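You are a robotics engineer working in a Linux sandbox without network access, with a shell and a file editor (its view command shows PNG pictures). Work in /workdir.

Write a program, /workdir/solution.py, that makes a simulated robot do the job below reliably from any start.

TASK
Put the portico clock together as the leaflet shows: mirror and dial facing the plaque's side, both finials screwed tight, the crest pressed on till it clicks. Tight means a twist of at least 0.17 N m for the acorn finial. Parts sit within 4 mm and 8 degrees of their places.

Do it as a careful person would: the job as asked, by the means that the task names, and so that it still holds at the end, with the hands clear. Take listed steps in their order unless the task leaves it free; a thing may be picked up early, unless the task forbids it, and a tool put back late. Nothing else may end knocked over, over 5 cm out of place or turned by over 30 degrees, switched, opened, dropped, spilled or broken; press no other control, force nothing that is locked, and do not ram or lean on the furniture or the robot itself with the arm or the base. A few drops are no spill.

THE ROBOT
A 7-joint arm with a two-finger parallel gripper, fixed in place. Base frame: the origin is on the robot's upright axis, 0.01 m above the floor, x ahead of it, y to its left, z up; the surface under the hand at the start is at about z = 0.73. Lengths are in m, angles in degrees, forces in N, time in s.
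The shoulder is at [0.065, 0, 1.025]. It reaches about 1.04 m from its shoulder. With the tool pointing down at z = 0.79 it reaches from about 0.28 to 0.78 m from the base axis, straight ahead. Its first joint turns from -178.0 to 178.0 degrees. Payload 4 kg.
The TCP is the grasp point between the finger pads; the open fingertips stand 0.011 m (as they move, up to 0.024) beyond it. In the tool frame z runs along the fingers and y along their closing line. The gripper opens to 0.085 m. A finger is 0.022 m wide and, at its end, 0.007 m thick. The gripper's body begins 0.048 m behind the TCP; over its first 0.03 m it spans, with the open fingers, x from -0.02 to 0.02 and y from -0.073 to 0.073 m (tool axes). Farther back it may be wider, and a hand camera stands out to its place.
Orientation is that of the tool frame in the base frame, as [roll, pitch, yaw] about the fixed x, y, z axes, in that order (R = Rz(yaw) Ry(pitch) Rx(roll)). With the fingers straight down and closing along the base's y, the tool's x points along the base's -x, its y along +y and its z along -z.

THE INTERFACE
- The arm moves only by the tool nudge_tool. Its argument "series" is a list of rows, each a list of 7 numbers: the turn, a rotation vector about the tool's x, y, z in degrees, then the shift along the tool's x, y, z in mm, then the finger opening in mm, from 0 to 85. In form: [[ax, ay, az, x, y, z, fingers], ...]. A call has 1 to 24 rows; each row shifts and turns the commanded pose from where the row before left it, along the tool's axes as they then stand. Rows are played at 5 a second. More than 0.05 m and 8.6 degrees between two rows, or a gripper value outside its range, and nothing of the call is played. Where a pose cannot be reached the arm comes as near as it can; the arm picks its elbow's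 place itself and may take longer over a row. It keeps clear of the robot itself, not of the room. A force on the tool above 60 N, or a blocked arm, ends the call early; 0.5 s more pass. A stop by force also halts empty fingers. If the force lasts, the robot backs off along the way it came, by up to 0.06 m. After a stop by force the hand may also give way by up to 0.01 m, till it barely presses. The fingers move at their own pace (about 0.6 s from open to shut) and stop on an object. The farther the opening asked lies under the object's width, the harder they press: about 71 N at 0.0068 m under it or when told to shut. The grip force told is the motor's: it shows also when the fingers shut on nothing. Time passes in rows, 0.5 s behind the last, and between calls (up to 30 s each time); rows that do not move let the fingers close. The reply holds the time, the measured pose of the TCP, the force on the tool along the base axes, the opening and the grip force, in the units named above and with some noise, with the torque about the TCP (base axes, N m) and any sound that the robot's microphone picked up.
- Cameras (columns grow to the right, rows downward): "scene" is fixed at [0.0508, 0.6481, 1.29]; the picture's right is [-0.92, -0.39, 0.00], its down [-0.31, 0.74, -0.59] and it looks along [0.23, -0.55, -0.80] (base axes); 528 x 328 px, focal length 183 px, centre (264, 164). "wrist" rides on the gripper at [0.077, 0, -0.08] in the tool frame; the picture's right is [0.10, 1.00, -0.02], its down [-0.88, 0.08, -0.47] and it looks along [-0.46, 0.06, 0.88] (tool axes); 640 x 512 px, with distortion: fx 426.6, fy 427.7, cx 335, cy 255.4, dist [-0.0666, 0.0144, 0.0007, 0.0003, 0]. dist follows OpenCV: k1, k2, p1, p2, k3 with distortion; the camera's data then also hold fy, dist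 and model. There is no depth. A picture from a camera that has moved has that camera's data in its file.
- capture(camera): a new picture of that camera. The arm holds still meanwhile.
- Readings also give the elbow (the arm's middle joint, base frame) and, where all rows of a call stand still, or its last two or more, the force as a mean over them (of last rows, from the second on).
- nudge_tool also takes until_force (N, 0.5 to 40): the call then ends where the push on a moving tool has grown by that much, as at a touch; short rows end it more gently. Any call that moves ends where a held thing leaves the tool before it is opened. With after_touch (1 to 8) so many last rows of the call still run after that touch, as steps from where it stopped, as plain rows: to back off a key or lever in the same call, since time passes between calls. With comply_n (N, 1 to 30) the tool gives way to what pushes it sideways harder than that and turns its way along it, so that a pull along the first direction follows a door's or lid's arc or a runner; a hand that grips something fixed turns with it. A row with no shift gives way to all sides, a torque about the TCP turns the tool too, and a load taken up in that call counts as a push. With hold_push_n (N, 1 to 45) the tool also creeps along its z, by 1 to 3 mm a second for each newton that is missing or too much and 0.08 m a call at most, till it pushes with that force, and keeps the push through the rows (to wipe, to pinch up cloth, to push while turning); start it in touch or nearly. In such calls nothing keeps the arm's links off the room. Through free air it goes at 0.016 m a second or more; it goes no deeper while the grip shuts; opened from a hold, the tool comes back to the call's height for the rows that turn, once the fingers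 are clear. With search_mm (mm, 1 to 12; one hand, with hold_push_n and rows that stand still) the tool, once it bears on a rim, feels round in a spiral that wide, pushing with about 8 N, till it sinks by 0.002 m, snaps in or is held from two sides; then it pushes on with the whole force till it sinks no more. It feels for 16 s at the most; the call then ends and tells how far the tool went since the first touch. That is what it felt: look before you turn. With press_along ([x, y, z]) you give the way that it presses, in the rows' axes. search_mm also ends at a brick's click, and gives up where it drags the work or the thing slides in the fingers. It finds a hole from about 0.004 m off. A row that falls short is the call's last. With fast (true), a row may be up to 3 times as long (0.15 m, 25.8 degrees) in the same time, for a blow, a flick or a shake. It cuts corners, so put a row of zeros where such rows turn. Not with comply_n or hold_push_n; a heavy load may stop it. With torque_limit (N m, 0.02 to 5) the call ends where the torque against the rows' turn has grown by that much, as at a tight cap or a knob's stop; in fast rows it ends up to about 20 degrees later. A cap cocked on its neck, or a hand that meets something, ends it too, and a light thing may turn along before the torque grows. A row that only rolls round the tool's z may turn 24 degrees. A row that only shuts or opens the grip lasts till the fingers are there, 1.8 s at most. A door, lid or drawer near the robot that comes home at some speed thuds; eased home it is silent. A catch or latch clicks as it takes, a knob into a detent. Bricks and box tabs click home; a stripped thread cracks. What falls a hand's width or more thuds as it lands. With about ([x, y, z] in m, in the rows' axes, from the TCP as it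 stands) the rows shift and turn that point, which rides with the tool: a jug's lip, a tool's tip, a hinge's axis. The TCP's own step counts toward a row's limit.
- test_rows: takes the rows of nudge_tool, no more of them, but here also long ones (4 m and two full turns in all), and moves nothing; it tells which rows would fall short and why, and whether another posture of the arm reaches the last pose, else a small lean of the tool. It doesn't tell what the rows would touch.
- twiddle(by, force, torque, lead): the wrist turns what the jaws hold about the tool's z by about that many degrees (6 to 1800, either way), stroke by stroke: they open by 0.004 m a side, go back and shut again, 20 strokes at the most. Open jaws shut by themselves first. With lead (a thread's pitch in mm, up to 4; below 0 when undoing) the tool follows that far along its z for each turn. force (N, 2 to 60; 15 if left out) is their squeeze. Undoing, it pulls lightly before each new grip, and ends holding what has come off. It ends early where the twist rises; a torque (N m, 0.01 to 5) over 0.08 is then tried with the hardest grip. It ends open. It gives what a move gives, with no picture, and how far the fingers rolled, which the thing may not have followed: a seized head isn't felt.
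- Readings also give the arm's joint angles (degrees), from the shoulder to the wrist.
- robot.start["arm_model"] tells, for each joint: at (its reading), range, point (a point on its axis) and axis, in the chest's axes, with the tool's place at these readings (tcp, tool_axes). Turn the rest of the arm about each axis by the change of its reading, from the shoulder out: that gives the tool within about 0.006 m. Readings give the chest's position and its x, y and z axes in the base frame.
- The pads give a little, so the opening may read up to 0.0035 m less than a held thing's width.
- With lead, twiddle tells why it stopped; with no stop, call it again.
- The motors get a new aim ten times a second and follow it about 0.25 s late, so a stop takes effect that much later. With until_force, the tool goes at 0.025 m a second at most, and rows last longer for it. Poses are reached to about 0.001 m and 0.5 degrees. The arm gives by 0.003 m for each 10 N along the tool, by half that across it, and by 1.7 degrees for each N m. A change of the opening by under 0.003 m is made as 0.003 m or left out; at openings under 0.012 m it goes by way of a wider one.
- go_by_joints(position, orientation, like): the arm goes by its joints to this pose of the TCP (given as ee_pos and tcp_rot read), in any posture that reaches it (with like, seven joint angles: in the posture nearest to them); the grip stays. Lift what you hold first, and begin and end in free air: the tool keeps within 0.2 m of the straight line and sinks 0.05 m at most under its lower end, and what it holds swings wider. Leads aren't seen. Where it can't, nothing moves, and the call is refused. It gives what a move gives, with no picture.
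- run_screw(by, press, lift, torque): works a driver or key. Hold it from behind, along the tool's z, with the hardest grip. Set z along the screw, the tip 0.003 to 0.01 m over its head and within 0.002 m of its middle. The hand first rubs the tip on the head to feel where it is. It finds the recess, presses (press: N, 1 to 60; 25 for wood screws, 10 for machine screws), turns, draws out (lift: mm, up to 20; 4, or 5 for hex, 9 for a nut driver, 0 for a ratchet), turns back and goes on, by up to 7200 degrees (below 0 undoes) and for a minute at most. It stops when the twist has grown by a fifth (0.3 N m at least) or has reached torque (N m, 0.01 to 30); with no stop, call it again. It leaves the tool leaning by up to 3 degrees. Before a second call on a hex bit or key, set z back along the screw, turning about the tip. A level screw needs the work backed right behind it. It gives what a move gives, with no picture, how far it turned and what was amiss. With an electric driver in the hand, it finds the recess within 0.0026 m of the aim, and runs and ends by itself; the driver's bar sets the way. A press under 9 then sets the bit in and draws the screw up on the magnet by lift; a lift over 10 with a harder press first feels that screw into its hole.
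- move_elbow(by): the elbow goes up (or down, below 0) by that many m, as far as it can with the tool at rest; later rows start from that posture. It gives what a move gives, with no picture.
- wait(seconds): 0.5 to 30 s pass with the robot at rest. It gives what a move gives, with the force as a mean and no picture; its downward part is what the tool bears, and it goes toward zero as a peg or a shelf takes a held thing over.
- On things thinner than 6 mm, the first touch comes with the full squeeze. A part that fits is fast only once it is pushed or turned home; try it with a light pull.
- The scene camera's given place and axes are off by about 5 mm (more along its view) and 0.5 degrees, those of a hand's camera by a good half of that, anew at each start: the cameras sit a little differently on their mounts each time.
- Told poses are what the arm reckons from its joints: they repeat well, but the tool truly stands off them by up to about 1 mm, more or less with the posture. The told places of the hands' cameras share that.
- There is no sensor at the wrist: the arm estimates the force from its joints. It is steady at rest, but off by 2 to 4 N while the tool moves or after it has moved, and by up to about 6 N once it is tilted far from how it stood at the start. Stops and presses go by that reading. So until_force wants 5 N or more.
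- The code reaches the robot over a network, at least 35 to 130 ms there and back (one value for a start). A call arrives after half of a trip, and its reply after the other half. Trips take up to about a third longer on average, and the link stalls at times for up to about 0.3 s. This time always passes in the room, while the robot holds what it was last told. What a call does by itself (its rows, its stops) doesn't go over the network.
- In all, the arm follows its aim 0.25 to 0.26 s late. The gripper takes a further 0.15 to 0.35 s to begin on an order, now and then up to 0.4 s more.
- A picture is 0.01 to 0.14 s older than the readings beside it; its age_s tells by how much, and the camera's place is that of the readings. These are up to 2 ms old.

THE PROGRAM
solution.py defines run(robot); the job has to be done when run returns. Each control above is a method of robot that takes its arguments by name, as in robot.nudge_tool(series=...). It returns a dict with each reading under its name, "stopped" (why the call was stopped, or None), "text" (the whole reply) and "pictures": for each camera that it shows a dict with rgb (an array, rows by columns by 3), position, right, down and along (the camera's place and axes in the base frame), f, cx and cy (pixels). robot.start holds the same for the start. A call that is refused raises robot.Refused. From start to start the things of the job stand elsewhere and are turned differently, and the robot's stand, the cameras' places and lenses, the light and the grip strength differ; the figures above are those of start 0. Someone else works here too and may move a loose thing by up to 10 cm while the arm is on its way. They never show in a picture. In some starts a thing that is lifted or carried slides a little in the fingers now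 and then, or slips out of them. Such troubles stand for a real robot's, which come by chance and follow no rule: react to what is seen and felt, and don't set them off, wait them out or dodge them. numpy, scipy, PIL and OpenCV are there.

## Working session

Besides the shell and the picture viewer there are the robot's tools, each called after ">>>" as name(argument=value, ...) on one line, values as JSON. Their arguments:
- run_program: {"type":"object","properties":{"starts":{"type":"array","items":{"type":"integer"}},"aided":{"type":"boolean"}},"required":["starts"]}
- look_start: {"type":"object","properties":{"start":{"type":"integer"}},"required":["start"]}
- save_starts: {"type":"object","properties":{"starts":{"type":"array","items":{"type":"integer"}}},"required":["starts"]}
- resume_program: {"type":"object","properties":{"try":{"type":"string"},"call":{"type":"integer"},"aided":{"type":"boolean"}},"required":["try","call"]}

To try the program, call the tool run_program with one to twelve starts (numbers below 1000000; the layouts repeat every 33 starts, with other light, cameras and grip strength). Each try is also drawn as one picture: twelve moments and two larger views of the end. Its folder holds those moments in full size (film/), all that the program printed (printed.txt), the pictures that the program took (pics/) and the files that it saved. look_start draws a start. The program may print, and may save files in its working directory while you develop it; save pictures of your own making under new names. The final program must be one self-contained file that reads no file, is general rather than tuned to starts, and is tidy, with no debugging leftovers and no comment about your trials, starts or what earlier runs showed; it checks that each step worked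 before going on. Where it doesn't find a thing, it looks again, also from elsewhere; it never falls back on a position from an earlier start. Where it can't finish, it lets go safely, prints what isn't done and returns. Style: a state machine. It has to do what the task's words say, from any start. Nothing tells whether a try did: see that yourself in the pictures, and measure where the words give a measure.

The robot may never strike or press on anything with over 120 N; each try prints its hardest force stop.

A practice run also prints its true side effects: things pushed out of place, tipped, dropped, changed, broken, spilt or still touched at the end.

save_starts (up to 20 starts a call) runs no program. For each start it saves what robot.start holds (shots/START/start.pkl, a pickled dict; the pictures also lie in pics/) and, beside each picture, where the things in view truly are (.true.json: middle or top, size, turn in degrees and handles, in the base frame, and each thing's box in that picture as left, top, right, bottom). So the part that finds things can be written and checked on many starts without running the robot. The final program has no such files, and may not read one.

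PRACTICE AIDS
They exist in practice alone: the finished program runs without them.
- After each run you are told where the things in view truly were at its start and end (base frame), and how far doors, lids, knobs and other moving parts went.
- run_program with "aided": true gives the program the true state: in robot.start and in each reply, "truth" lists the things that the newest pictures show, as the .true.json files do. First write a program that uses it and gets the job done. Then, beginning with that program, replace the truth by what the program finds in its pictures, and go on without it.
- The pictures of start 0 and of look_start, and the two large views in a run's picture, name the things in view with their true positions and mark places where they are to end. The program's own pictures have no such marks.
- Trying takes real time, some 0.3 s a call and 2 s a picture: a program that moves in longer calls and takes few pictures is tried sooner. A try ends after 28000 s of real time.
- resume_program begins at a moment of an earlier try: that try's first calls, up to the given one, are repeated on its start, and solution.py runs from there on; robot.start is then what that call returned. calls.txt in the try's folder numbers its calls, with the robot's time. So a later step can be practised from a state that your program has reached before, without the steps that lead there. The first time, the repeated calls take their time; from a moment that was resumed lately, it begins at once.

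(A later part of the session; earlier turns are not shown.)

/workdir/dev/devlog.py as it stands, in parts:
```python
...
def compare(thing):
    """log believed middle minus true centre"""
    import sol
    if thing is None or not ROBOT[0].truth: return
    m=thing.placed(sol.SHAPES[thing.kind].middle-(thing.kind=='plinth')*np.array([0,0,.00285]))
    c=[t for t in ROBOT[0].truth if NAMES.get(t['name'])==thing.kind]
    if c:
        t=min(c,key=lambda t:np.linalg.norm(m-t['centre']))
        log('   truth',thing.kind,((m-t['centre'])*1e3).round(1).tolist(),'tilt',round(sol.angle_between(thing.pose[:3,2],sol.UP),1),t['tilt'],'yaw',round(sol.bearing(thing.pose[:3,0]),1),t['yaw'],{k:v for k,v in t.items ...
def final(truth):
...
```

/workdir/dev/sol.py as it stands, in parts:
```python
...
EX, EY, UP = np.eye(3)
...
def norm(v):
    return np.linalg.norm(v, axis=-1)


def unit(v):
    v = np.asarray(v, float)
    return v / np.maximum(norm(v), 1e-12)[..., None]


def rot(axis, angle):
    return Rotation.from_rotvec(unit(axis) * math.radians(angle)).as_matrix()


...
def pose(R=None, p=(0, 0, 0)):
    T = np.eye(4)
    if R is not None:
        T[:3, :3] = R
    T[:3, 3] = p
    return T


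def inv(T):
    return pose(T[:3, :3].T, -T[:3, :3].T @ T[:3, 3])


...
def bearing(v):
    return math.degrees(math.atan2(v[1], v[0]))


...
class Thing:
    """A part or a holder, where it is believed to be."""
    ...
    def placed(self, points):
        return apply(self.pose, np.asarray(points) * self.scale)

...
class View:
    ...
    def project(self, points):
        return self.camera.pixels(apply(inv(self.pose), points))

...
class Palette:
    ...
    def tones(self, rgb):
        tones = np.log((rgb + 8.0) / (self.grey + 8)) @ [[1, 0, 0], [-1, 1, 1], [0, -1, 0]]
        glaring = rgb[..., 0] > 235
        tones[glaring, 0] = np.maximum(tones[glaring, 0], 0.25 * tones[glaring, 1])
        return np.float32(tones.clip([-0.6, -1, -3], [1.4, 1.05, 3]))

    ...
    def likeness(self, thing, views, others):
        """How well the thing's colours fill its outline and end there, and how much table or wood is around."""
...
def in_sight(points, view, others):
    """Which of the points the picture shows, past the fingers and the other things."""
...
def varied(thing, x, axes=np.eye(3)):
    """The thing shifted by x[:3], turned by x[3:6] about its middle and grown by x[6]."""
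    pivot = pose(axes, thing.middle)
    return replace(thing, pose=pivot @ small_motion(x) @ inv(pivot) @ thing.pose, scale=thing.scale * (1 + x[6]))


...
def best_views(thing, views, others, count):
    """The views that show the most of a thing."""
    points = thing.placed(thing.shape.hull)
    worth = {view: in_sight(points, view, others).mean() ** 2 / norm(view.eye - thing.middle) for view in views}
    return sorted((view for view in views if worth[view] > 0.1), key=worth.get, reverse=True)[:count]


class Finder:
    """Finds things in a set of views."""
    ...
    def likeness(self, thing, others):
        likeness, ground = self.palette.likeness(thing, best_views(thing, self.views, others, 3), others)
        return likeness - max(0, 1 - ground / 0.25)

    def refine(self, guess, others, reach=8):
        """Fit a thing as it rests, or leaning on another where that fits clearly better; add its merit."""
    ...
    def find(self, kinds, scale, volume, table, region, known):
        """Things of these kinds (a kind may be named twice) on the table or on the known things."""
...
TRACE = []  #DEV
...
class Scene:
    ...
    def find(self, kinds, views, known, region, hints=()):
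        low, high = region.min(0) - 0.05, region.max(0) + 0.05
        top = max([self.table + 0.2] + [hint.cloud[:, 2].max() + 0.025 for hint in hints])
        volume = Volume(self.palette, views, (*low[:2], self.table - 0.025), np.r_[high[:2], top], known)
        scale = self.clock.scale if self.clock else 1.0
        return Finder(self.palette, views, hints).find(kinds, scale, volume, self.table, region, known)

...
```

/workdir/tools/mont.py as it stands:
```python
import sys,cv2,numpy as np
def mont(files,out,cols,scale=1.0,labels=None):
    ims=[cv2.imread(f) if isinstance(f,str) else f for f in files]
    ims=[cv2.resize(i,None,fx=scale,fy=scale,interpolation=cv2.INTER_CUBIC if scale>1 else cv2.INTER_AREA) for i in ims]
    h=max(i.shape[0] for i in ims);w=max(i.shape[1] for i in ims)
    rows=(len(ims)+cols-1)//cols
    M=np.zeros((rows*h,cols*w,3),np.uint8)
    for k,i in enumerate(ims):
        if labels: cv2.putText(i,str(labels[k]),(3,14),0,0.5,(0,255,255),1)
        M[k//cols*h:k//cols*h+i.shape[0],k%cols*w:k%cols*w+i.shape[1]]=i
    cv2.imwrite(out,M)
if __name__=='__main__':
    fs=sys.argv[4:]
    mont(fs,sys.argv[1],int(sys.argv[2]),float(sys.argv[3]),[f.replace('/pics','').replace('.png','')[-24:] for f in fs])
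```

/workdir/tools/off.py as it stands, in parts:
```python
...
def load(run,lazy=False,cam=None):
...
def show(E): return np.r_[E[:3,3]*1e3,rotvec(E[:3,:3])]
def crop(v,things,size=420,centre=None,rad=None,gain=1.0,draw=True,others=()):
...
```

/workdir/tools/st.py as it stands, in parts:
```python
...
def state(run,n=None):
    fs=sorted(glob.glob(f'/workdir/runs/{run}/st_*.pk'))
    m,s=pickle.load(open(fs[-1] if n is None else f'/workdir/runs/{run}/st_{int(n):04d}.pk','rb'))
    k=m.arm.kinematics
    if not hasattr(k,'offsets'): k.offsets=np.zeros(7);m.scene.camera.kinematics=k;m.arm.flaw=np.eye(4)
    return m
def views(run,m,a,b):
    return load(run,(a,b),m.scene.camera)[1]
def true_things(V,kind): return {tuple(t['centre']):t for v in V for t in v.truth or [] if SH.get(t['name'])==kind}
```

```bash
cd /workdir; cat dev/m32*.py dev/m34*.py dev/m36*.py; cat tools/st.py tools/pics.py
```

```text
# ------------------------------------------------------------------------------------------------
# Colours
# ------------------------------------------------------------------------------------------------
# Mean and spread of log(red / green), log(green / blue) and log(green), against the grey fingers.
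PAINTS = {
    "dark": ((0.0, -0.07, 0.1), (0.04, 0.05, 0.35)),
    "pale": ((0.07, 0.02, 1.0), (0.07, 0.06, 0.3)),
    "brass": ((0.29, 0.85, 0.6), (0.12, 0.22, 0.5)),
    "wood": ((0.22, 0.31, 0.7), (0.05, 0.09, 0.3)),
    "blue": ((-0.15, -0.75, 0.1), (0.22, 0.2, 0.3)),
    "brown": ((0.33, 0.16, -0.25), (0.09, 0.1, 0.25)),
    "grass": ((-0.3, 0.65, 0.5), (0.12, 0.2, 0.35)),
}
CHANNELS = (*PAINTS, "table")
# What each paint may pass for in a picture.
LOOKS = {paint: np.float32([also.get(channel, channel == paint) for channel in CHANNELS]) for paint, also in {
    "dark": {"pale": 0.4}, "pale": {"dark": 0.4}, "brass": {"wood": 0.6}, "wood": {"brass": 0.6, "brown": 0.4},
    "ground": {"table": 1, "wood": 1, "brown": 0.7}, "blue": {}, "brown": {"dark": 0.3}, "glass": {channel: 0.5 for channel in CHANNELS if channel != "brown"},
}.items()}


class Palette:
    """Tells the paints apart in the light of this start."""

    def __init__(self, views):
        core = np.ones((41, 41), np.uint8)
        fingers = [view.rgb[cv2.erode(np.uint8(view.finger_mask), core) > 0] for view in views]
        self.grey = np.median(np.concatenate(fingers), axis=0)
        tones = np.concatenate([self.tones(view.rgb[~view.finger_mask][::37]) for view in views])
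        counts, *edges = np.histogram2d(*tones[:, :2].T, bins=75, range=[(-1.5, 1.5)] * 2)
        peak = np.unravel_index(ndimage.gaussian_filter(counts, 1).argmax(), counts.shape)
        common = norm(tones[:, :2] - [edge[i] + 0.02 for edge, i in zip(edges, peak)]) < 0.12
        self.paints = [*PAINTS.values(), (np.median(tones[common], axis=0), (0.06, 0.05, 0.25))]

    def tones(self, rgb):
        tones = np.log((rgb + 8.0) / (self.grey + 8)) @ [[1, 0, 0], [-1, 1, 1], [0, -1, 0]]
        glaring = rgb[..., 0] > 235
        tones[glaring, 0] = np.maximum(tones[glaring, 0], 0.25 * tones[glaring, 1])
        return np.float32(tones.clip([-0.6, -1, -3], [1.4, 1.05, 3]))

    @functools.lru_cache(24)
    def shares(self, view):
        """How likely each paint is (0 to 255), for every second pixel."""
        tones = self.tones(cv2.pyrDown(view.rgb))
        odds = np.stack([(1 + (((tones - np.float32(mean)) / np.float32(spread)) ** 2).sum(-1) / 7) ** -5
                         / np.prod(spread) for mean, spread in self.paints], -1)
        shares = np.uint8(255 * odds / (odds.sum(-1, keepdims=True) + 0.3))
        shares[view.finger_mask[::2, ::2]] = 0
        return shares

    def at(self, view, points):
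        column, row = (view.project(points) / 2).round().astype(int).T
        return self.shares(view)[row, column] / 255

    def likeness(self, thing, views, others):
        """How well the thing's colours fill its outline and end there, and how much table or wood is around."""
        points, normals, paints = thing.shape.skin
        halo = points + 6 * MM * normals
        inside, outside = np.zeros((2, len(points), len(CHANNELS) + 1))
        for view in views:
            eye = thing.local(view.eye)
            facing = thing.shape.facing(eye) * in_sight(thing.placed(points), view, others)
            beside = (paints != "glass") & in_sight(thing.placed(halo), view, others)
            beside[beside] = ~thing.shape.hides(2 * halo[beside] - eye, eye)
            for sums, spots, weight in ((inside, points, facing), (outside, halo, beside * 1.0)):
                sums[weight > 0, :-1] += weight[weight > 0, None] * self.at(view, thing.placed(spots[weight > 0]))
                sums[:, -1] += weight
        total = 0
        for paint in set(paints):
            within, around = inside[paints == paint].sum(0), outside[paints == paint].sum(0)
            total += np.maximum(within - around * within[-1] / (around[-1] + 1), 0)[:-1] @ LOOKS[paint]
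        ground = (outside[:, :-1] @ LOOKS["ground"]).sum() / (outside[:, -1].sum() + 1)
        return total / (inside[:, -1].sum() + 1e-9), ground


# ------------------------------------------------------------------------------------------------
# Fitting shapes to the edges in pictures
# ------------------------------------------------------------------------------------------------
def in_sight(points, view, others):
    """Which of the points the picture shows, past the fingers and the other things."""
    back = inv(view.tool)
    seen = view.camera.shows(view.project(points))
    seen &= ~view.fingers.hides(apply(back, points), apply(back, view.eye))
    for other in [*others, *view.held]:
        seen &= ~other.hides(points, view.eye)
    return seen


class Outline:
    """A thing's edges in one view, and the picture's edges found across them."""

    def __init__(self, thing, view, others, reach):
        self.view = view
        per_pixel = norm(view.eye - thing.middle) / view.camera.focal[0]
        points, directions = thing.shape.edges(thing.local(view.eye), 4 * per_pixel)
        seen = in_sight(thing.placed(points), view, others)
        self.points, directions = points[seen], directions[seen]
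        self.pixels = view.project(thing.placed(self.points))
        along = unit(view.project(thing.placed(self.points + 0.1 * MM * directions)) - self.pixels)
        self.normals = along[:, ::-1] * [1, -1]
        if seen.any():
            self.find_edges(along, reach)

    def find_edges(self, along, reach):
        steps = np.arange(-reach - 2, reach + 3.0)
        lines = self.pixels[:, None] + steps[:, None] * self.normals[:, None]
        image = np.float32(self.view.rgb)
        profile = np.mean([sample(image, lines + t * along[:, None]) for t in (-1.5, -0.5, 0.5, 1.5)], 0)
        change = norm(profile[:, 2:] - profile[:, :-2])
        before, here, after = change[:, :-2], change[:, 1:-1], change[:, 2:]
        self.offsets = steps[2:-2] + 0.5 * (before - after) / np.minimum(before - 2 * here + after, -1e-3)
        contrast = here / (norm(profile[:, 2:-2]) + 60)
        self.strength = np.clip((contrast - 0.03) / 0.12, 0, 1.5) * ((here >= before) & (here > after))

    def shifts(self, thing):
        return ((self.view.project(thing.placed(self.points)) - self.pixels) * self.normals).sum(1)

    def match(self, thing, tolerance):
        """Pair each point with the picture's likeliest edge; return how well each is borne out."""
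        nearness = np.exp(-0.5 * ((self.offsets - self.shifts(thing)[:, None]) / tolerance) ** 2)
        best = np.arange(len(nearness)), (self.strength * nearness).argmax(1)
        self.target, strength = self.offsets[best], np.minimum(self.strength[best], 1)
        self.weight = np.sqrt(strength) * (nearness[best] > 0.02)
        return strength * nearness[best]

    def misses(self, thing):
        return (self.shifts(thing) - self.target) * self.weight


def outlines(thing, views, others, reach):
    found = [Outline(thing, view, others, reach) for view in views]
    return [outline for outline in found if len(outline.points)]


def varied(thing, x, axes=np.eye(3)):
    """The thing shifted by x[:3], turned by x[3:6] about its middle and grown by x[6]."""
    pivot = pose(axes, thing.middle)
    return replace(thing, pose=pivot @ small_motion(x) @ inv(pivot) @ thing.pose, scale=thing.scale * (1 + x[6]))


def fit(thing, views, others, spread, reach=8, axes=np.eye(3)):
    """Move the thing till its edges lie on the pictures'; also tell which share of them does."""
    found = []
    for span in (reach, reach // 2, 3) if reach > 7 else (reach, 3):
        found = outlines(thing, views, others, span)
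        if not found:
            return thing, 0.0
        for tolerance in (span / 2, span / 3, span / 4):
            for outline in found:
                outline.match(thing, tolerance)

            def misses(x, start=thing):
                moved = varied(start, x, axes)
                return np.concatenate([outline.misses(moved) for outline in found])

            thing = varied(thing, solve(misses, spread, 1.5 * tolerance, rounds=2), axes)
    return thing, float(np.concatenate([outline.match(thing, 0.8) for outline in found]).mean())


def refit(thing, view, others, shift, turn=0):
    """Correct a resting thing's place by one picture, which tells nothing along the line of sight."""
    fitted, support = fit(thing, [view], others, [shift, shift, 0, 0, 0, turn, 0])
    sight = unit(thing.middle - view.eye)
    return fitted.moved(pose(None, (thing.middle - fitted.middle) @ sight * sight)), support


# ------------------------------------------------------------------------------------------------
# Finding things
# ------------------------------------------------------------------------------------------------
# Large things are sought first; those in one group are easily taken for each other.
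LOOK_ALIKES = (("plinth",), ("bridge",), ("drum",), ("mirror",), HOLDERS, ("column", "crest"), ("urn",),
               ("base", "capital", "finial"))
BOARD = 15 * MM
LEVELS = {"plinth": (-10 * MM, 0, 10 * MM), **dict.fromkeys(RESTS, (0, BOARD)), **dict.fromkeys(HOLDERS, (0,))}
DECKS = {"plinth": 31 * MM, "bridge": 13 * MM, "mirror holder": BOARD, "movement holder": BOARD, "bridge rest": 4.4 * MM}


class Grid:
    """A box of cells onto which half-size pictures are laid; rows run along y, columns along x."""

    def __init__(self, low, high, cell):
        self.low, self.cell = np.asarray(low, float), cell
        self.size = np.ceil((high - self.low) / cell).astype(int)

    def layers(self, views, images):
        """For each level of cells, what every picture shows there."""
        camera = views[0].camera
        lens = np.r_[np.c_[np.diag(camera.focal), camera.centre] / 2, [UP]]
        images = [cv2.undistort(np.uint8(image), lens, camera.dist) for image in images]
        for layer in range(self.size[2]):
            level = pose(np.eye(3) * self.cell, self.low + layer * self.cell * UP)
            yield [cv2.warpPerspective(image, lens @ (inv(view.pose) @ level)[:3, [0, 1, 3]], tuple(self.size[:2]),
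                                       flags=cv2.WARP_INVERSE_MAP | cv2.INTER_NEAREST)
                   for view, image in zip(views, images)]

    def area(self, points):
        """The cells of a level that lie among the points."""
        rim = cv2.convexHull(np.int32(np.round((points[:, :2] - self.low[:2]) / self.cell)))
        return cv2.fillConvexPoly(np.zeros(self.size[1::-1], np.uint8), rim, 1) > 0

    def index(self, points):
        """Layer, row and column of the points."""
        return tuple(np.clip(np.round((points - self.low) / self.cell), 0, self.size - 1).astype(int).T[::-1])


class Surroundings(Grid):
    """The table top, and the space that no picture shows to be empty."""

    def __init__(self, palette, views, table):
        super().__init__((-0.5, -0.6, table), np.array([1.3, 1.3, table + 0.31]), 10 * MM)
        self.palette = palette
        patches, _ = ndimage.label(ndimage.binary_opening(self.showing("table", views), iterations=2))
        self.bare = patches == np.bincount(patches.ravel(), patches.ravel() > 0).argmax()
        self.top = self.centres(self.bare[None])
        self.extent = self.area(self.top) & ~ndimage.binary_dilation(self.showing("grass", views))
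        self.tall = np.zeros((0, 3))
        self.see(views)

    def showing(self, channel, views):
        images = [self.palette.shares(view)[..., CHANNELS.index(channel)].copy() for view in views]
        return np.max(next(self.layers(views, images)), axis=0) > 200

    def centres(self, cells):
        return self.low + np.argwhere(cells)[:, ::-1] * self.cell

    def see(self, views):
        self.bare |= self.showing("table", views) & self.extent

    def under(self, things):
        cells = np.any([self.area(thing.placed(thing.shape.hull)) for thing in things] + [0 * self.bare], axis=0)
        return ndimage.binary_dilation(cells, iterations=2)

    def on_table(self, things):
        return [thing for thing in things if thing.kind not in HOLDERS and thing.bottom < self.low[2] + 8 * MM]

    def carve(self, views, things):
        """Map whatever else stands about: no picture shows the table through it."""
        images = []
        for view in views:
            covered = ndimage.binary_dilation(view.covered_by(things)[::2, ::2], iterations=3)
            images.append(ndimage.grey_opening(np.where(covered, 255, self.palette.shares(view)[..., -1]), 3))
        solid = np.array([np.max(laid, axis=0) < 150 for laid in self.layers(views, images)])
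        away = norm(self.centres(solid[:1] | True)[:, :2]).reshape(self.bare.shape)
        solid[0] = ndimage.binary_opening(solid[0] & (self.extent | (away > 0.85)) & (away < 1.15), np.ones((2, 2)))
        solid = np.logical_and.accumulate(solid)
        self.tall = self.centres(solid & ~ndimage.binary_erosion(np.r_[solid[:1], solid])[1:]) + self.cell / 2 * UP

    def clutter(self, things):
        """Points on all that covers the table and is none of the things."""
        unknown = ~self.bare & ~self.under(things)
        flat = ndimage.binary_opening(unknown & ndimage.binary_erosion(self.extent, iterations=2), np.ones((2, 2)))
        return np.r_[self.tall[unknown[self.index(self.tall)[1:]]], self.centres(flat[None]) + BOARD * UP]

    def floor(self, things):
        """For each cell, how far the table top reaches around it, bare or under things that can move."""
        floor = ndimage.binary_closing(self.bare | (self.under(self.on_table(things)) & self.extent))
        return ndimage.distance_transform_edt(floor) * self.cell


class Volume(Grid):
    """For each cell, how well the pictures agree that it has each paint."""

    def __init__(self, palette, views, low, high, known):
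        super().__init__(low, high, 4 * MM)
        mixing, images = np.array(list(LOOKS.values())).T, []
        screens = [part for thing in known for part in (thing, *thing.mounted) if part.kind not in DECKS]
        for view in views:
            image = np.uint8(np.dstack([palette.shares(view) @ mixing, 255 * ~view.finger_mask[::2, ::2]]))
            images.append(image * ~view.covered_by(screens)[::2, ::2, None])
        self.cells = np.zeros((len(LOOKS), *self.size[::-1]), np.uint8)
        for layer, laid in enumerate(self.layers(views, images)):
            sums = np.sum(laid, axis=0, dtype=np.float32)
            self.cells[:, layer] = np.moveaxis(sums[..., :-1] * (255 / (sums[..., -1:] + 60)), -1, 0)
        self.vacant = np.ones(self.size[::-1], bool)

    def claim(self, thing):
        for offset in itertools.product((-self.cell, 0, self.cell), repeat=3):
            self.vacant[self.index(thing.cloud + offset - self.cell * UP)] = False

    @staticmethod
    def probes(thing):
        """Points within and around a thing, their paints and their weights; the first one is central."""
        points, normals, paints = thing.shape.skin
        random = np.random.default_rng(0)
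        odds = (normals @ thing.pose[2, :3] + 0.5).clip(0) * (paints != "glass")
        areas = {paint: odds[paints == paint].sum() + 1 for paint in LOOKS}
        main = max(areas, key=areas.get)
        odds /= np.sqrt([areas[paint] for paint in paints])
        chosen = random.choice(len(points), 150, p=odds / odds.sum())
        chosen = chosen[np.argsort(norm(points[chosen] - points[chosen].mean(0)) + (paints[chosen] != main))]
        outer = thing.placed(points + 6 * MM * normals)[paints == main]
        outer = random.choice(outer[~thing.hides(outer - UP, thing.middle + 99 * UP)], 120)
        return (np.r_[thing.placed(points - MM * normals)[chosen], outer],
                [list(LOOKS).index(paint) for paint in [*paints[chosen], *[main] * 60, *["ground"] * 60]],
                np.repeat([1 / 150, -0.5 / 60, 0.3 / 60], [150, 60, 60]) / 255)

    def places(self, thing, level, region, count):
        """The likeliest places of a thing that rests, tilted as it is, at a level within a region."""
        points, paints, weights = self.probes(thing)
        height = level + points[0, 2] - thing.bottom
        layer = self.index(height * UP)[0]
        painted = ndimage.uniform_filter(self.cells[paints[0], layer] * self.vacant[layer], int(thing.radius / 0.008))
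        rows, columns = np.nonzero((painted > 60) & self.area(region))
        strides, found = np.cumprod([1, *self.size]), []
        turnless = thing.kind in ROUND and abs(thing.pose[2, 2]) > 0.99
        for turn in [0] if turnless else range(0, 360, 5 if thing.radius > 0.05 else 15):
            offsets = np.c_[np.round((points - points[0]) @ rot(UP, turn).T / self.cell), paints].astype(int) @ strides
            seeds = np.c_[columns, rows, 0 * rows + layer]
            for every, most in ((6, 60 * count), (1, 10 * count)):
                scores = self.cells.take((seeds @ strides[:3])[:, None] + offsets[::every], mode="clip") @ weights[::every]
                best = np.argsort(-scores)[:most]
                seeds, scores = seeds[best], scores[best]
            found += [(score, turn, (*spot[:2], height)) for score, spot in zip(scores, self.low + seeds * self.cell)]
        places = {}
        for score, turn, spot in sorted(found, reverse=True):
            if score > 0.25 and len(places) < count and all(math.dist(spot, other) > 18 * MM for other in places):
                places[spot] = thing.at(pose(rot(UP, turn), spot) @ shifted(thing.pose, -points[0]))
        return list(places.values())


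def overlap(a, b, share=0.12):
    """Whether two things reach well into each other, further than the mirror does into its slot."""
    apart = norm(a.middle - b.middle)
    if a.kind == b.kind and apart < 12 * MM:
        return True
    share += 0.15 * ({a.kind, b.kind} == {"mirror", "mirror holder"})
    return apart < a.radius + b.radius and max(
        np.mean(a.distance(b.core) < 0), np.mean(b.distance(a.core) < 0)) > share


def touch(a, b, within=3 * MM):
    return norm(a.middle - b.middle) < a.radius + b.radius and b.distance(a.cloud).min() < within


def best_views(thing, views, others, count):
    """The views that show the most of a thing."""
    points = thing.placed(thing.shape.hull)
    worth = {view: in_sight(points, view, others).mean() ** 2 / norm(view.eye - thing.middle) for view in views}
    return sorted((view for view in views if worth[view] > 0.1), key=worth.get, reverse=True)[:count]


class Finder:
    """Finds things in a set of views."""

    def __init__(self, palette, views, hints=()):
        self.palette, self.views, self.hints = palette, views, hints

    def likeness(self, thing, others):
        likeness, ground = self.palette.likeness(thing, best_views(thing, self.views, others, 3), others)
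        return likeness - max(0, 1 - ground / 0.25)

    def refine(self, guess, others, reach=8):
        """Fit a thing as it rests, or leaning on another where that fits clearly better; add its merit."""
        views = best_views(guess, self.views, others, 4)
        growth, rise = 0.02 * (guess.kind not in RESTS), 5 * MM * (guess.kind == "plinth")
        thing, support = fit(guess, views, others, [5 * MM, 5 * MM, rise, 0, 0, 0.2, growth], reach)
        for up in RESTS.get(guess.kind, ()):
            if 3 < angle_between(up, guess.up) < 25:
                other = fit(thing.rested(up, thing.bottom), views, others, [5 * MM, 5 * MM, 0, 0, 0, 0.2, 0], reach)
                thing, support = max((thing, support), other, key=lambda fitted: fitted[1])
        rolls = guess.kind == "drum" and abs(guess.up[0]) > 0.5
        if rolls or guess.kind == "bridge" or (guess.kind in RESTS and any(touch(thing, other) for other in others)):
            leaning, better = fit(thing, views, others, [5 * MM] * 3 + [0.2] * 3 + [0], reach)
            if better > support + 0.05 and (guess.kind == "bridge" or angle_between(leaning.pose[2, :3], thing.pose[2, :3]) > 6):
                thing, support = leaning, better - 0.05
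        return thing, (support + self.likeness(thing, others)) / 2

    def propped(self, thing, others):
        """Fit a small part at any tilt, as when it has fallen against another thing; add its merit."""
        views = best_views(thing, self.views, others, 3)
        turns = Rotation.from_quat(np.random.default_rng(0).normal(size=(60, 4))).as_rotvec()
        thing, support = max((fit(varied(thing, [0, 0, 0, *turn, 0]), views, others, [5 * MM] * 3 + [0.3] * 3 + [0])
                              for turn in turns), key=lambda fitted: fitted[1] - norm(fitted[0].middle - thing.middle) / 0.1)
        return thing, (support + self.likeness(thing, others) - 0.15) / 2 * any(touch(thing, other) for other in others)

    def candidates(self, kind, scale, volume, supports, known, count):
        """Fitted things of one kind, with their merits."""
        guesses = {hint: 0 for hint in self.hints if hint.kind == kind}
        shape = next((hint.shape for hint in guesses), None)
        for (rank, up), (level, region) in itertools.product(enumerate(RESTS.get(kind, [UP])), supports):
            for place in volume.places(Thing(kind, pose(turning(up, UP)), scale, shape), level, region, count + 2):
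                for turn in (0,) if kind in (*ROUND, "capital", "bridge") and abs(up[2]) > 0.99 else (0, math.pi):
                    guesses[varied(place, [0, 0, 0, 0, 0, turn, 0])] = 0.07 * (rank > 0)
        ranks = {guess: self.likeness(guess, known) - rarity for guess, rarity in guesses.items()
                 if not any(overlap(guess, thing, 0.3) for thing in known)}
        ranks = {guess: rank for guess, rank in ranks.items() if rank > 0.1}
        found = []
        for _ in range(min(len(ranks), count + 4)):
            guess = max(ranks, key=ranks.get)
            ranks = {other: rank - 0.15 * (norm(other.middle - guess.middle) < 18 * MM)
                     for other, rank in ranks.items() if other is not guess}
            thing, merit = self.refine(guess, known, 16 if guess.radius > 0.05 else 8)
            strayed = min((gap(thing.pose, hint.pose)[0] for hint in self.hints if hint.kind == kind), default=0)
            found.append((thing, merit - guesses[guess] - 0.2 * min(strayed, 0.15) * (kind == "mirror")))
        best, merit = max(found, key=lambda option: option[1], default=(None, 0))
        if shape and 0.25 < merit < 0.55 and best.radius < 0.035 and any(touch(best, other, 8 * MM) for other in known):
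            found.append(self.propped(best, known))
        return found

    def find(self, kinds, scale, volume, table, region, known):
        """Things of these kinds (a kind may be named twice) on the table or on the known things."""
        kinds, things = list(kinds), list(known)
        for thing in things:
            volume.claim(thing)
        for group in LOOK_ALIKES:
            supports = [(table + level, region) for level in LEVELS.get(group[0], (0,))]
            if group[0] in RESTS:
                supports += [(deck.pose[2, 3] + DECKS[deck.kind] * deck.scale, deck.middle + (deck.cloud - deck.middle) * 1.2)
                             for thing in things for deck in (thing, *thing.mounted) if deck.kind in DECKS]
            count = sum(kind in group for kind in kinds) + 1
            options = [option for kind in group if kind in kinds
                       for option in self.candidates(kind, scale, volume, supports, things, count)]
            for thing, merit in sorted(options, key=lambda option: -option[1]):
                TRACE.append((thing, merit, 0, 0))  #DEV
                if merit > 0.4 and thing.kind in kinds and not any(overlap(thing, other) for other in things):
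                    kinds.remove(thing.kind)
                    things.append(thing)
                    volume.claim(thing)
        return things[len(known):]


TRACE = []  #DEV
from off import *
import time
def state(run,n=None):
    fs=sorted(glob.glob(f'/workdir/runs/{run}/st_*.pk'))
    m,s=pickle.load(open(fs[-1] if n is None else f'/workdir/runs/{run}/st_{int(n):04d}.pk','rb'))
    k=m.arm.kinematics
    if not hasattr(k,'offsets'): k.offsets=np.zeros(7);m.scene.camera.kinematics=k;m.arm.flaw=np.eye(4)
    return m
def views(run,m,a,b):
    return load(run,(a,b),m.scene.camera)[1]
def true_things(V,kind): return {tuple(t['centre']):t for v in V for t in v.truth or [] if SH.get(t['name'])==kind}
"""pics.py RUN call call ... : montage of the captures at those calls"""
from off import *
r=sys.argv[1];d=f'/workdir/runs/{r}'
calls=[int(m[1]) for l in open(d+'/log.txt') if (m:=re.match(r'  #(\d+) capture',l))]
fs=sorted(glob.glob(d+'/pics/*_wrist.png'),key=lambda f:int(os.path.basename(f).split('_')[0]))[-len(calls):]
sel=[min(range(len(calls)),key=lambda i:abs(calls[i]-int(a)-.1)) for a in sys.argv[2:]]
mont([fs[i] for i in sel],'/workdir/view/a.png',min(len(sel),3),.6 if len(sel)>2 else .9,[calls[i] for i in sel])
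```

```bash
cd /workdir/tools; cat off.py | head -70; python pics.py 025_start158 2 4 22 24 26 28
```

```text
"""offline helpers"""
import sys,glob,pickle,re,os
sys.path[:0]=['/workdir/dev','/workdir/tools']
from sol import *
from mont import mont
np.set_printoptions(precision=2,suppress=True,linewidth=200)
SH={'clock plinth':'plinth','round column base':'base','alabaster column':'column','square capital':'capital','clock bridge':'bridge','clock mirror':'mirror','blue urn':'urn','clock drum':'drum','acorn finial':'finial','pine cone crest':'crest','mirror holder':'mirror holder','bridge rest':'bridge rest','movement holder':'movement holder','leaflet':'leaflet'}
def load(run,lazy=False,cam=None):
    d=f'/workdir/runs/{run}';recs=[]
    with open(d+'/views.pk','rb') as f:
        while True:
            try: recs.append(pickle.load(f))
            except EOFError: break
    fs=sorted(glob.glob(d+'/pics/*_wrist.png'),key=lambda f:int(os.path.basename(f).split('_')[0]))[-len(recs):]
    views=[]
    for (n,p,r,tr),f in zip(recs,fs):
        if lazy and not lazy[0]<=n<=lazy[1]: continue
        p['rgb']=cv2.imread(f)[...,::-1].copy()
        T=pose(Rotation.from_euler('xyz',r['tcp_rot'],degrees=True).as_matrix(),r['ee_pos'])
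        cam=cam or Camera(p,T,Kinematics(pickle.load(open('/workdir/shots/0/start.pkl','rb'))))
        v=View(p,cam,np.array(r['joint angles']),r['grip_width']);v.truth=tr;v.call=n;v.reading=r;v.file=f;views.append(v)
    return cam,views
def looks(run):
    out={};cur=None
    for l in open(f'/workdir/runs/{run}/log.txt'):
        if l.startswith('LOOK'): cur=SH.get(re.match(r'LOOK (.+?) \d',l)[1],'other')
        m=re.search(r'capture v(\d+)',l)
        if m: out.setdefault(cur,[]).append(int(m[1]))
    return out
def show(E): return np.r_[E[:3,3]*1e3,rotvec(E[:3,:3])]
def crop(v,things,size=420,centre=None,rad=None,gain=1.0,draw=True,others=()):
    c=things[0].middle if centre is None else centre; rad=rad or things[0].radius*1.15
    p=v.project(c); r=rad/apply(inv(v.pose),c)[2]*v.camera.focal[0]; k=size/2/r
    im=cv2.warpAffine(v.rgb[...,::-1],np.array([[k,0,size/2-k*p[0]],[0,k,size/2-k*p[1]]]),(size,size),flags=cv2.INTER_CUBIC)
    im=np.uint8(np.clip(255*(im/255.*gain)**0.8,0,255))
    for t in things if draw else ():
        pts=t.placed(t.shape.edges(t.local(v.eye),rad/40)[0]);pts=pts[in_sight(pts,v,[o for o in [*things,*others] if o is not t])]
        for q in (v.project(pts)-p)*k+size/2:
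            if 0<=q[0]<size-1 and 0<=q[1]<size-1: im[int(q[1]):int(q[1])+2,int(q[0]):int(q[0])+2]=(255,255,0)
    return im
```

View /workdir/view/a.png

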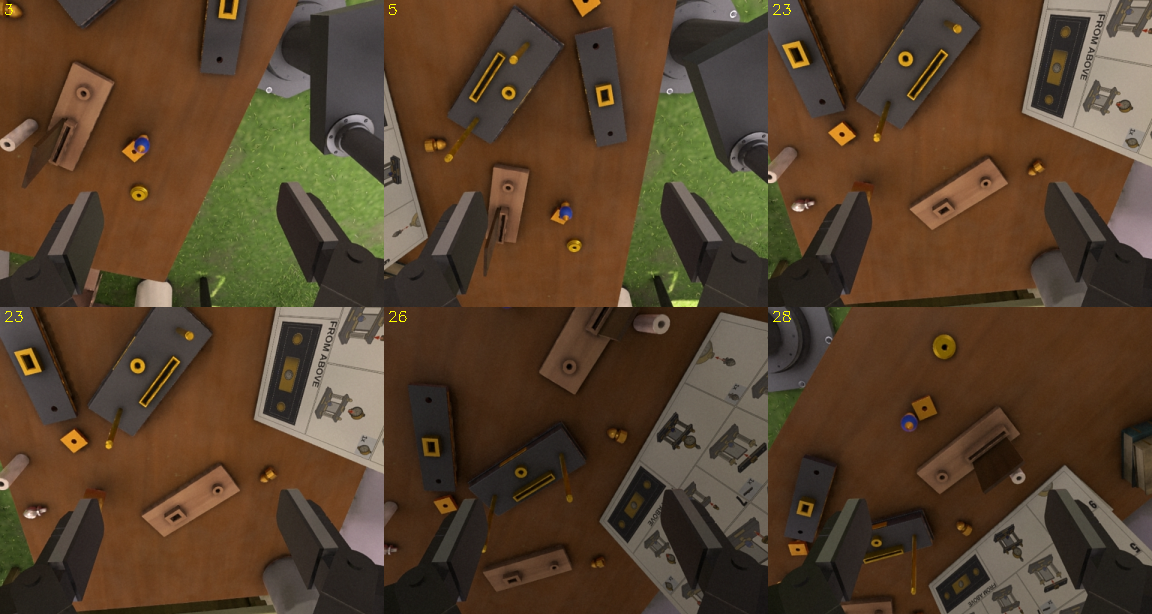

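```bash
cd /workdir/tools; cat > mir.py <<'E'
from st import *
import sol
run=sys.argv[1]
f=sorted(glob.glob(f'/workdir/runs/{run}/st_*.pk'))[1];n=int(f[-7:-3]);m=state(run,n);sc=m.scene
V=views(run,m,0,n)
t=list(true_things(V,'mirror').values())[0];print(t,sc.table,sc.clock.scale,sc.palette.paints[-1])
g=Thing('mirror',pose(rot(UP,t['yaw']),(*t['centre'][:2],t['foot_top_z'][0])),sc.clock.scale)
known=[x for x in sc.everything if x.kind in('plinth','bridge','drum')]
F=Finder(sc.palette,V)
for turn in (0,math.pi):
    h=varied(g,[0,0,0,0,0,turn,0]);th,mer=F.refine(h,known);bv=best_views(h,V,known,3)
    print(turn,mer,sc.palette.likeness(th,bv,known),[v.call for v in bv],show(inv(h.pose)@th.pose))
    print([(v.call,round(sc.palette.likeness(th,[v],known)[0],2),round(float(unit(v.eye-th.middle)@th.pose[:3,1]),2)) for v in best_views(h,V,known,12)])
sol.TRACE.clear()
print([x.kind for x in sc.find(['mirror'],V,known,sc.surroundings.top)])
for th,mer,_,_ in sol.TRACE: print(th.kind,th.middle,round(bearing(th.pose[:3,0])),round(th.tilt),round(mer,2))
bv=best_views(g,V,known,6)
ims=[crop(v,[g],380,draw=False) for v in bv];ims+=[0*ims[0]]*(6-len(ims))
cv2.imwrite('../view/a.png',np.vstack([np.hstack(ims[:3]),np.hstack(ims[3:])]))
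E
python mir.py 025_start158
```

```text
{'name': 'clock mirror', 'centre': [0.073, 0.686, 0.815], 'size': [0.076, 0.006, 0.103], 'yaw': 140.0, 'tilt': 0, 'foot_top_z': [0.764, 0.867]} 0.749037705344983 0.9486174573851407 (array([0.34, 0.39, 0.27], dtype=float32), (0.06, 0.05, 0.25))
0 0.3507870474438924 (np.float64(0.0), np.float64(0.7684963274909578)) [30, 28, 3] [-0.43 -0.32  0.    0.    0.   -0.16]
[(30, np.float64(0.0), 0.04), (28, np.float64(0.04), 0.53), (3, np.float64(0.28), 0.2), (5, np.float64(0.03), 0.12), (44, np.float64(0.07), -0.0), (53, np.float64(0.13), -0.28), (26, np.float64(0.07), 0.24), (8, np.float64(0.06), 0.12), (32, np.float64(0.22), -0.35)]
3.141592653589793 0.3930540535631362 (np.float64(0.19293611610239178), np.float64(0.7793249492189934)) [30, 28, 3] [ 0.39  0.27  0.    0.    0.   -0.07]
[(30, np.float64(0.2), -0.04), (28, np.float64(0.23), -0.53), (3, np.float64(0.25), -0.2), (5, np.float64(0.2), -0.12), (44, np.float64(0.17), 0.0), (53, np.float64(0.23), 0.28), (26, np.float64(0.15), -0.24), (8, np.float64(0.16), -0.12), (32, np.float64(0.0), 0.35)]
[]
mirror [0.17 0.38 0.76] 65 83 0.23
mirror [0.57 0.37 0.75] -84 90 0.21
mirror [0.18 0.36 0.83] 175 0 0.2
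mirror [0.27 0.36 0.78] 82 90 0.2
mirror [0.16 0.36 0.83] 175 0 0.18
mirror [0.16 0.4  0.78] -17 90 0.17
```

View /workdir/view/a.png

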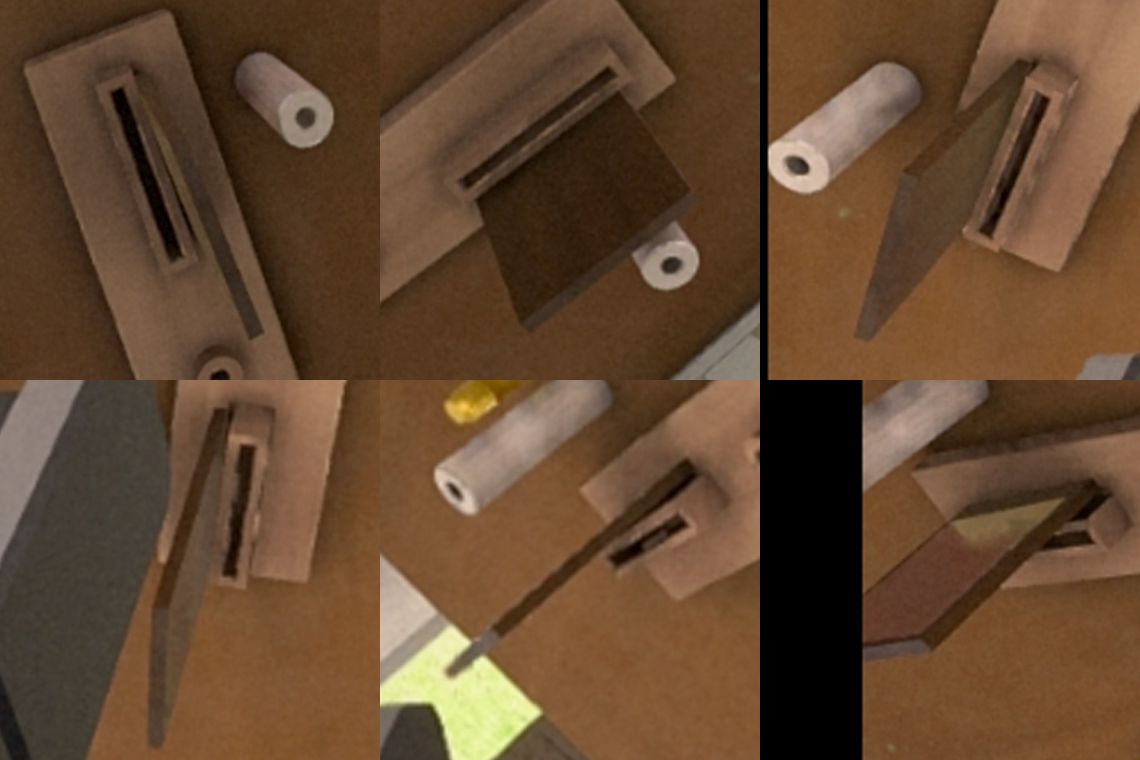

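```bash
cd /workdir/tools; cat > mir2.py <<'E'
from st import *
out=[]
for d in sorted(glob.glob('/workdir/runs/02[0145]_*')):
    run=os.path.basename(d);ns=[int(f[-7:-3]) for f in sorted(glob.glob(d+'/st_*.pk'))]
    if len(ns)<3: continue
    L=open(d+'/log.txt').read().split('\n');last=ns[1];seen=False
    for l in L:
        if l.startswith('PLAN mirror') and "'mirror'" in l: seen=True
        if seen and l.startswith('== PICK'): last=int(l.split('@')[1].split()[0]);break
    m=state(run,last);sc=m.scene;V=views(run,m,0,last);pal=sc.palette
    items=[]
    for v in V:
        t=[t for t in v.truth or [] if t['name']=='clock mirror']
        if not t or t[0]['tilt']>6 or abs(v.reading['grip_width']-.085)>.06 and 0: continue
        t=t[0];g=Thing('mirror',pose(rot(UP,t['yaw']),(*t['centre'][:2],t['foot_top_z'][0])),sc.clock.scale)
        f=float(unit(v.eye-g.middle)@g.pose[:3,1])
        if abs(f)<.12: continue
        x,z=np.meshgrid(np.arange(-48,48.),np.arange(116,-8,-1.));P=g.placed(np.c_[x.ravel(),0*x.ravel()+3*np.sign(f),z.ravel()]*MM)
        s=in_sight(P,v,[o for o in sc.everything if o.kind!='mirror']).reshape(x.shape)
        if s.mean()<.55: continue
        px=v.project(P).reshape(*x.shape,2).astype(np.float32);im=cv2.remap(v.rgb,px[...,0],px[...,1],cv2.INTER_LINEAR)
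        items.append(dict(call=v.call,f=f,im=im,seen=s,tones=pal.tones(im),close=v.call>ns[1],d=norm(v.eye-g.middle)))
    out.append((run,pal.paints[-1][0],items));print(run,np.round(pal.paints[-1][0],2),pal.grey,[(round(i['f'],1)) for i in items if i['close']],flush=True)
pickle.dump(out,open('/tmp/mir.pk','wb'))
E
timeout 570 python mir2.py
```

```text
020_start132 [ 0.48 -0.09  0.47] [37. 35. 36.] [0.4, 0.8, -0.3]
020_start133 [0.45 0.25 0.26] [39. 39. 37.] [0.7, 0.5]
020_start134 [0.54 0.34 0.3 ] [34. 32. 32.] [0.3, 0.8, 0.5]
020_start135 [0.4  0.58 0.46] [51. 48. 42.] [0.3, 0.5, 0.6]
020_start141 [0.52 0.13 0.1 ] [57. 51. 47.] [0.6, 0.4]
020_start142 [0.42 0.44 0.42] [46. 44. 43.] [0.7, 0.7, -0.2]
020_start144 [0.33 0.29 0.49] [44. 39. 33.] [0.8, -0.2]
020_start146 [0.47 0.12 0.21] [58. 52. 49.] [0.7, 0.6]
021_start132 [ 0.48 -0.09  0.46] [38. 36. 37.] [0.8, -0.3]
021_start134 [0.56 0.34 0.28] [34. 33. 33.] [0.3, 0.6, 0.7]
021_start135 [0.41 0.59 0.43] [52. 49. 43.] [0.3, 0.5, 0.6]
021_start136 [ 0.71 -0.14  0.14] [41. 37. 31.] [-0.3, -0.2, -0.3, 0.3, -0.6, 0.3]
021_start137 [0.46 0.48 0.63] [39. 33. 25.] [-0.4, 0.7, -0.5]
021_start138 [ 0.48 -0.16  0.32] [36. 35. 34.] [0.5, 0.6, 0.6, 0.6, 0.6]
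021_start139 [ 0.55 -0.18  0.24] [61. 52. 46.] [0.4, 0.7, 0.6]
021_start140 [0.49 0.24 0.3 ] [51. 49. 42.] [0.5, 0.7, 0.5, 0.6, 0.1, 0.7, 0.5]
021_start143 [0.54 0.17 0.42] [48. 43. 40.] [0.3, -0.1, 0.2, 0.7, -0.3]
024_start145 [0.46 0.16 0.42] [42. 43. 41.] [-0.5, 0.8, -0.4]
024_start147 [0.46 0.13 0.29] [40. 37. 31.] [0.4, 0.6, 0.9, 0.6, 0.4]
024_start148 [0.39 0.4  0.31] [37. 34. 32.] [0.5, 0.5]
024_start149 [0.56 0.04 0.18] [48. 38. 31.] [0.2, 0.8, -0.2]
024_start150 [0.57 0.28 0.06] [58. 55. 47.] [0.8, -0.3]
024_start151 [ 0.53 -0.02  0.13] [51. 43. 39.] []
024_start152 [0.51 0.14 0.4 ] [47. 45. 48.] [0.8, 0.8, -0.3]
024_start153 [0.45 0.03 0.34] [47. 44. 40.] [0.5, 0.8, 0.4, 0.3, 0.2, 0.7, 0.3]
024_start154 [ 0.54 -0.    0.3 ] [47. 43. 38.] [0.2, 0.4, 0.7, -0.3]
025_start155 [0.43 0.24 0.49] [35. 33. 33.] [0.7, 0.3]
025_start156 [0.53 0.84 0.47] [44. 43. 36.] [0.3, 0.3, 0.8, -0.3]
025_start157 [ 0.65 -0.19  0.15] [37. 34. 30.] [-0.1, 0.9, -0.4]
025_start158 [0.34 0.39 0.27] [49. 43. 35.] []
025_start159 [0.42 0.47 0.54] [38. 35. 33.] [0.6, 0.8, 0.5]
025_start160 [ 0.55 -0.12  0.2 ] [63. 56. 46.] [0.5, 0.7, 0.5, 0.6]
025_start161 [0.47 0.92 0.42] [58. 50. 47.] [-0.7, -0.8, 0.1]
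025_start162 [ 0.74 -0.35  0.16] [57. 50. 49.] [0.7, 0.6]
025_start163 [0.49 0.37 0.12] [50. 45. 41.] [0.7, -0.2]
025_start164 [0.39 0.34 0.4 ] [47. 41. 33.] [0.3, 0.7, 0.3]
```

```bash
cd /workdir/tools; cat > mir3.py <<'E'
from off import *
out=pickle.load(open('/tmp/mir.pk','rb'));tiles=[]
for run,tab,items in out:
    if run in('020_start132','020_start134','020_start135'): continue
    row=[]
    for sg in (1,-1):
        c=[i for i in items if i['f']*sg>0]
        if c:
            i=max(c,key=lambda i:abs(i['f'])*i['seen'].mean());im=np.uint8(255*(i['im'][...,::-1]/255)**.7);im=np.ascontiguousarray(im)
            cv2.putText(im,'%s %.1f'%(run[-3:],i['f']),(0,9),0,.33,(0,255,255));row.append(im)
        else: row.append(np.zeros((124,96,3),np.uint8))
    tiles.append(np.hstack(row+[np.full((124,6,3),255,np.uint8)]))
    b=[(abs(i['f']),np.median(i['tones'][20:85,16:80][i['seen'][20:85,16:80]],axis=0)) for i in items if i['f']>.3 and i['seen'][20:85,16:80].any()]
    f=[(abs(i['f']),np.median(i['tones'][20:85,16:80][i['seen'][20:85,16:80]],axis=0)) for i in items if i['f']<-.2 and i['seen'][20:85,16:80].any()]
    print(run[-3:],'back',*([np.min([x for _,x in b],0),np.max([x for _,x in b],0)] if b else []),'front',*([np.min([x for _,x in f],0),np.max([x for _,x in f],0)] if f else []))
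tiles+=[0*tiles[0]]*(-len(tiles)%6)
cv2.imwrite('../view/a.png',cv2.resize(np.vstack([np.hstack(tiles[i:i+6]) for i in range(0,len(tiles),6)]),None,fx=1.25,fy=1.25))
E
python mir3.py
```

```text
133 back [ 0.25  0.14 -0.42] [ 0.31  0.22 -0.19] front
141 back [ 0.31  0.08 -0.61] [ 0.35  0.13 -0.44] front
142 back [ 0.24  0.09 -0.31] [ 0.28  0.12 -0.04] front [0.15 0.2  0.51] [0.15 0.21 0.56]
144 back [ 0.25  0.2  -0.48] [ 0.29  0.24 -0.19] front [0.15 0.24 0.64] [0.15 0.24 0.64]
146 back [ 0.23  0.16 -0.31] [ 0.3   0.24 -0.05] front
132 back [ 0.31  0.14 -0.26] [ 0.34  0.2  -0.12] front [0.17 0.24 0.51] [0.17 0.24 0.51]
134 back [ 0.35  0.08 -0.38] [ 0.42  0.18 -0.08] front
135 back [ 0.24  0.2  -0.43] [0.32 0.32 0.02] front [0.16 0.35 0.63] [0.16 0.35 0.63]
136 back [ 0.22  0.26 -0.28] [ 0.24  0.26 -0.25] front [0.09 0.07 0.44] [0.24 0.3  0.86]
137 back [ 0.29  0.28 -0.49] [ 0.31  0.34 -0.31] front [0.28 0.08 0.18] [0.35 0.18 0.4 ]
138 back [ 0.34  0.11 -0.36] [ 0.46  0.2  -0.07] front [0.23 0.24 0.57] [0.23 0.24 0.57]
139 back [ 0.25  0.16 -0.57] [ 0.41  0.31 -0.09] front [0.21 0.36 0.59] [0.21 0.36 0.59]
140 back [ 0.33  0.08 -0.58] [ 0.39  0.14 -0.21] front
143 back [ 0.33  0.02 -0.5 ] [ 0.41  0.09 -0.17] front [0.16 0.15 0.13] [0.24 0.23 0.73]
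145 back [ 0.27  0.11 -0.32] [ 0.31  0.16 -0.13] front [0.16 0.19 0.27] [0.17 0.21 0.47]
147 back [ 0.28  0.09 -0.41] [ 0.32  0.14 -0.14] front
148 back [ 0.28  0.02 -0.3 ] [ 0.41  0.18 -0.1 ] front
149 back [ 0.2   0.31 -0.61] [ 0.25  0.32 -0.22] front
150 back [ 0.26  0.25 -0.65] [ 0.38  0.29 -0.34] front [0.19 0.09 0.05] [0.44 0.33 0.43]
151 back [ 0.27  0.32 -0.5 ] [ 0.38  0.45 -0.13] front
152 back [ 0.33  0.08 -0.33] [ 0.38  0.14 -0.23] front [0.21 0.21 0.55] [0.21 0.21 0.59]
153 back [ 0.12  0.05 -0.34] [0.42 0.26 0.04] front
154 back [ 0.3   0.28 -0.53] [ 0.37  0.37 -0.19] front [0.21 0.36 0.68] [0.21 0.36 0.68]
155 back [ 0.3   0.25 -0.42] [ 0.39  0.34 -0.13] front
156 back [ 0.31  0.35 -0.44] [ 0.42  0.44 -0.17] front [0.2  0.42 0.66] [0.2  0.42 0.66]
157 back [ 0.29  0.1  -0.48] [ 0.35  0.15 -0.13] front [0.17 0.15 0.59] [0.17 0.15 0.59]
158 back [ 0.34  0.43 -0.6 ] [ 0.34  0.43 -0.6 ] front [ 0.41  0.17 -0.02] [ 0.41  0.17 -0.02]
159 back [ 0.35  0.19 -0.26] [0.43 0.23 0.  ] front
160 back [ 0.31  0.14 -0.6 ] [ 0.46  0.32 -0.06] front
161 back front [0.28 0.08 0.24] [0.35 0.16 0.44]
162 back [ 0.24  0.15 -0.45] [ 0.33  0.2  -0.15] front
163 back [ 0.35  0.08 -0.71] [ 0.39  0.1  -0.47] front
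164 back [ 0.22  0.21 -0.49] [ 0.29  0.29 -0.18] front
```

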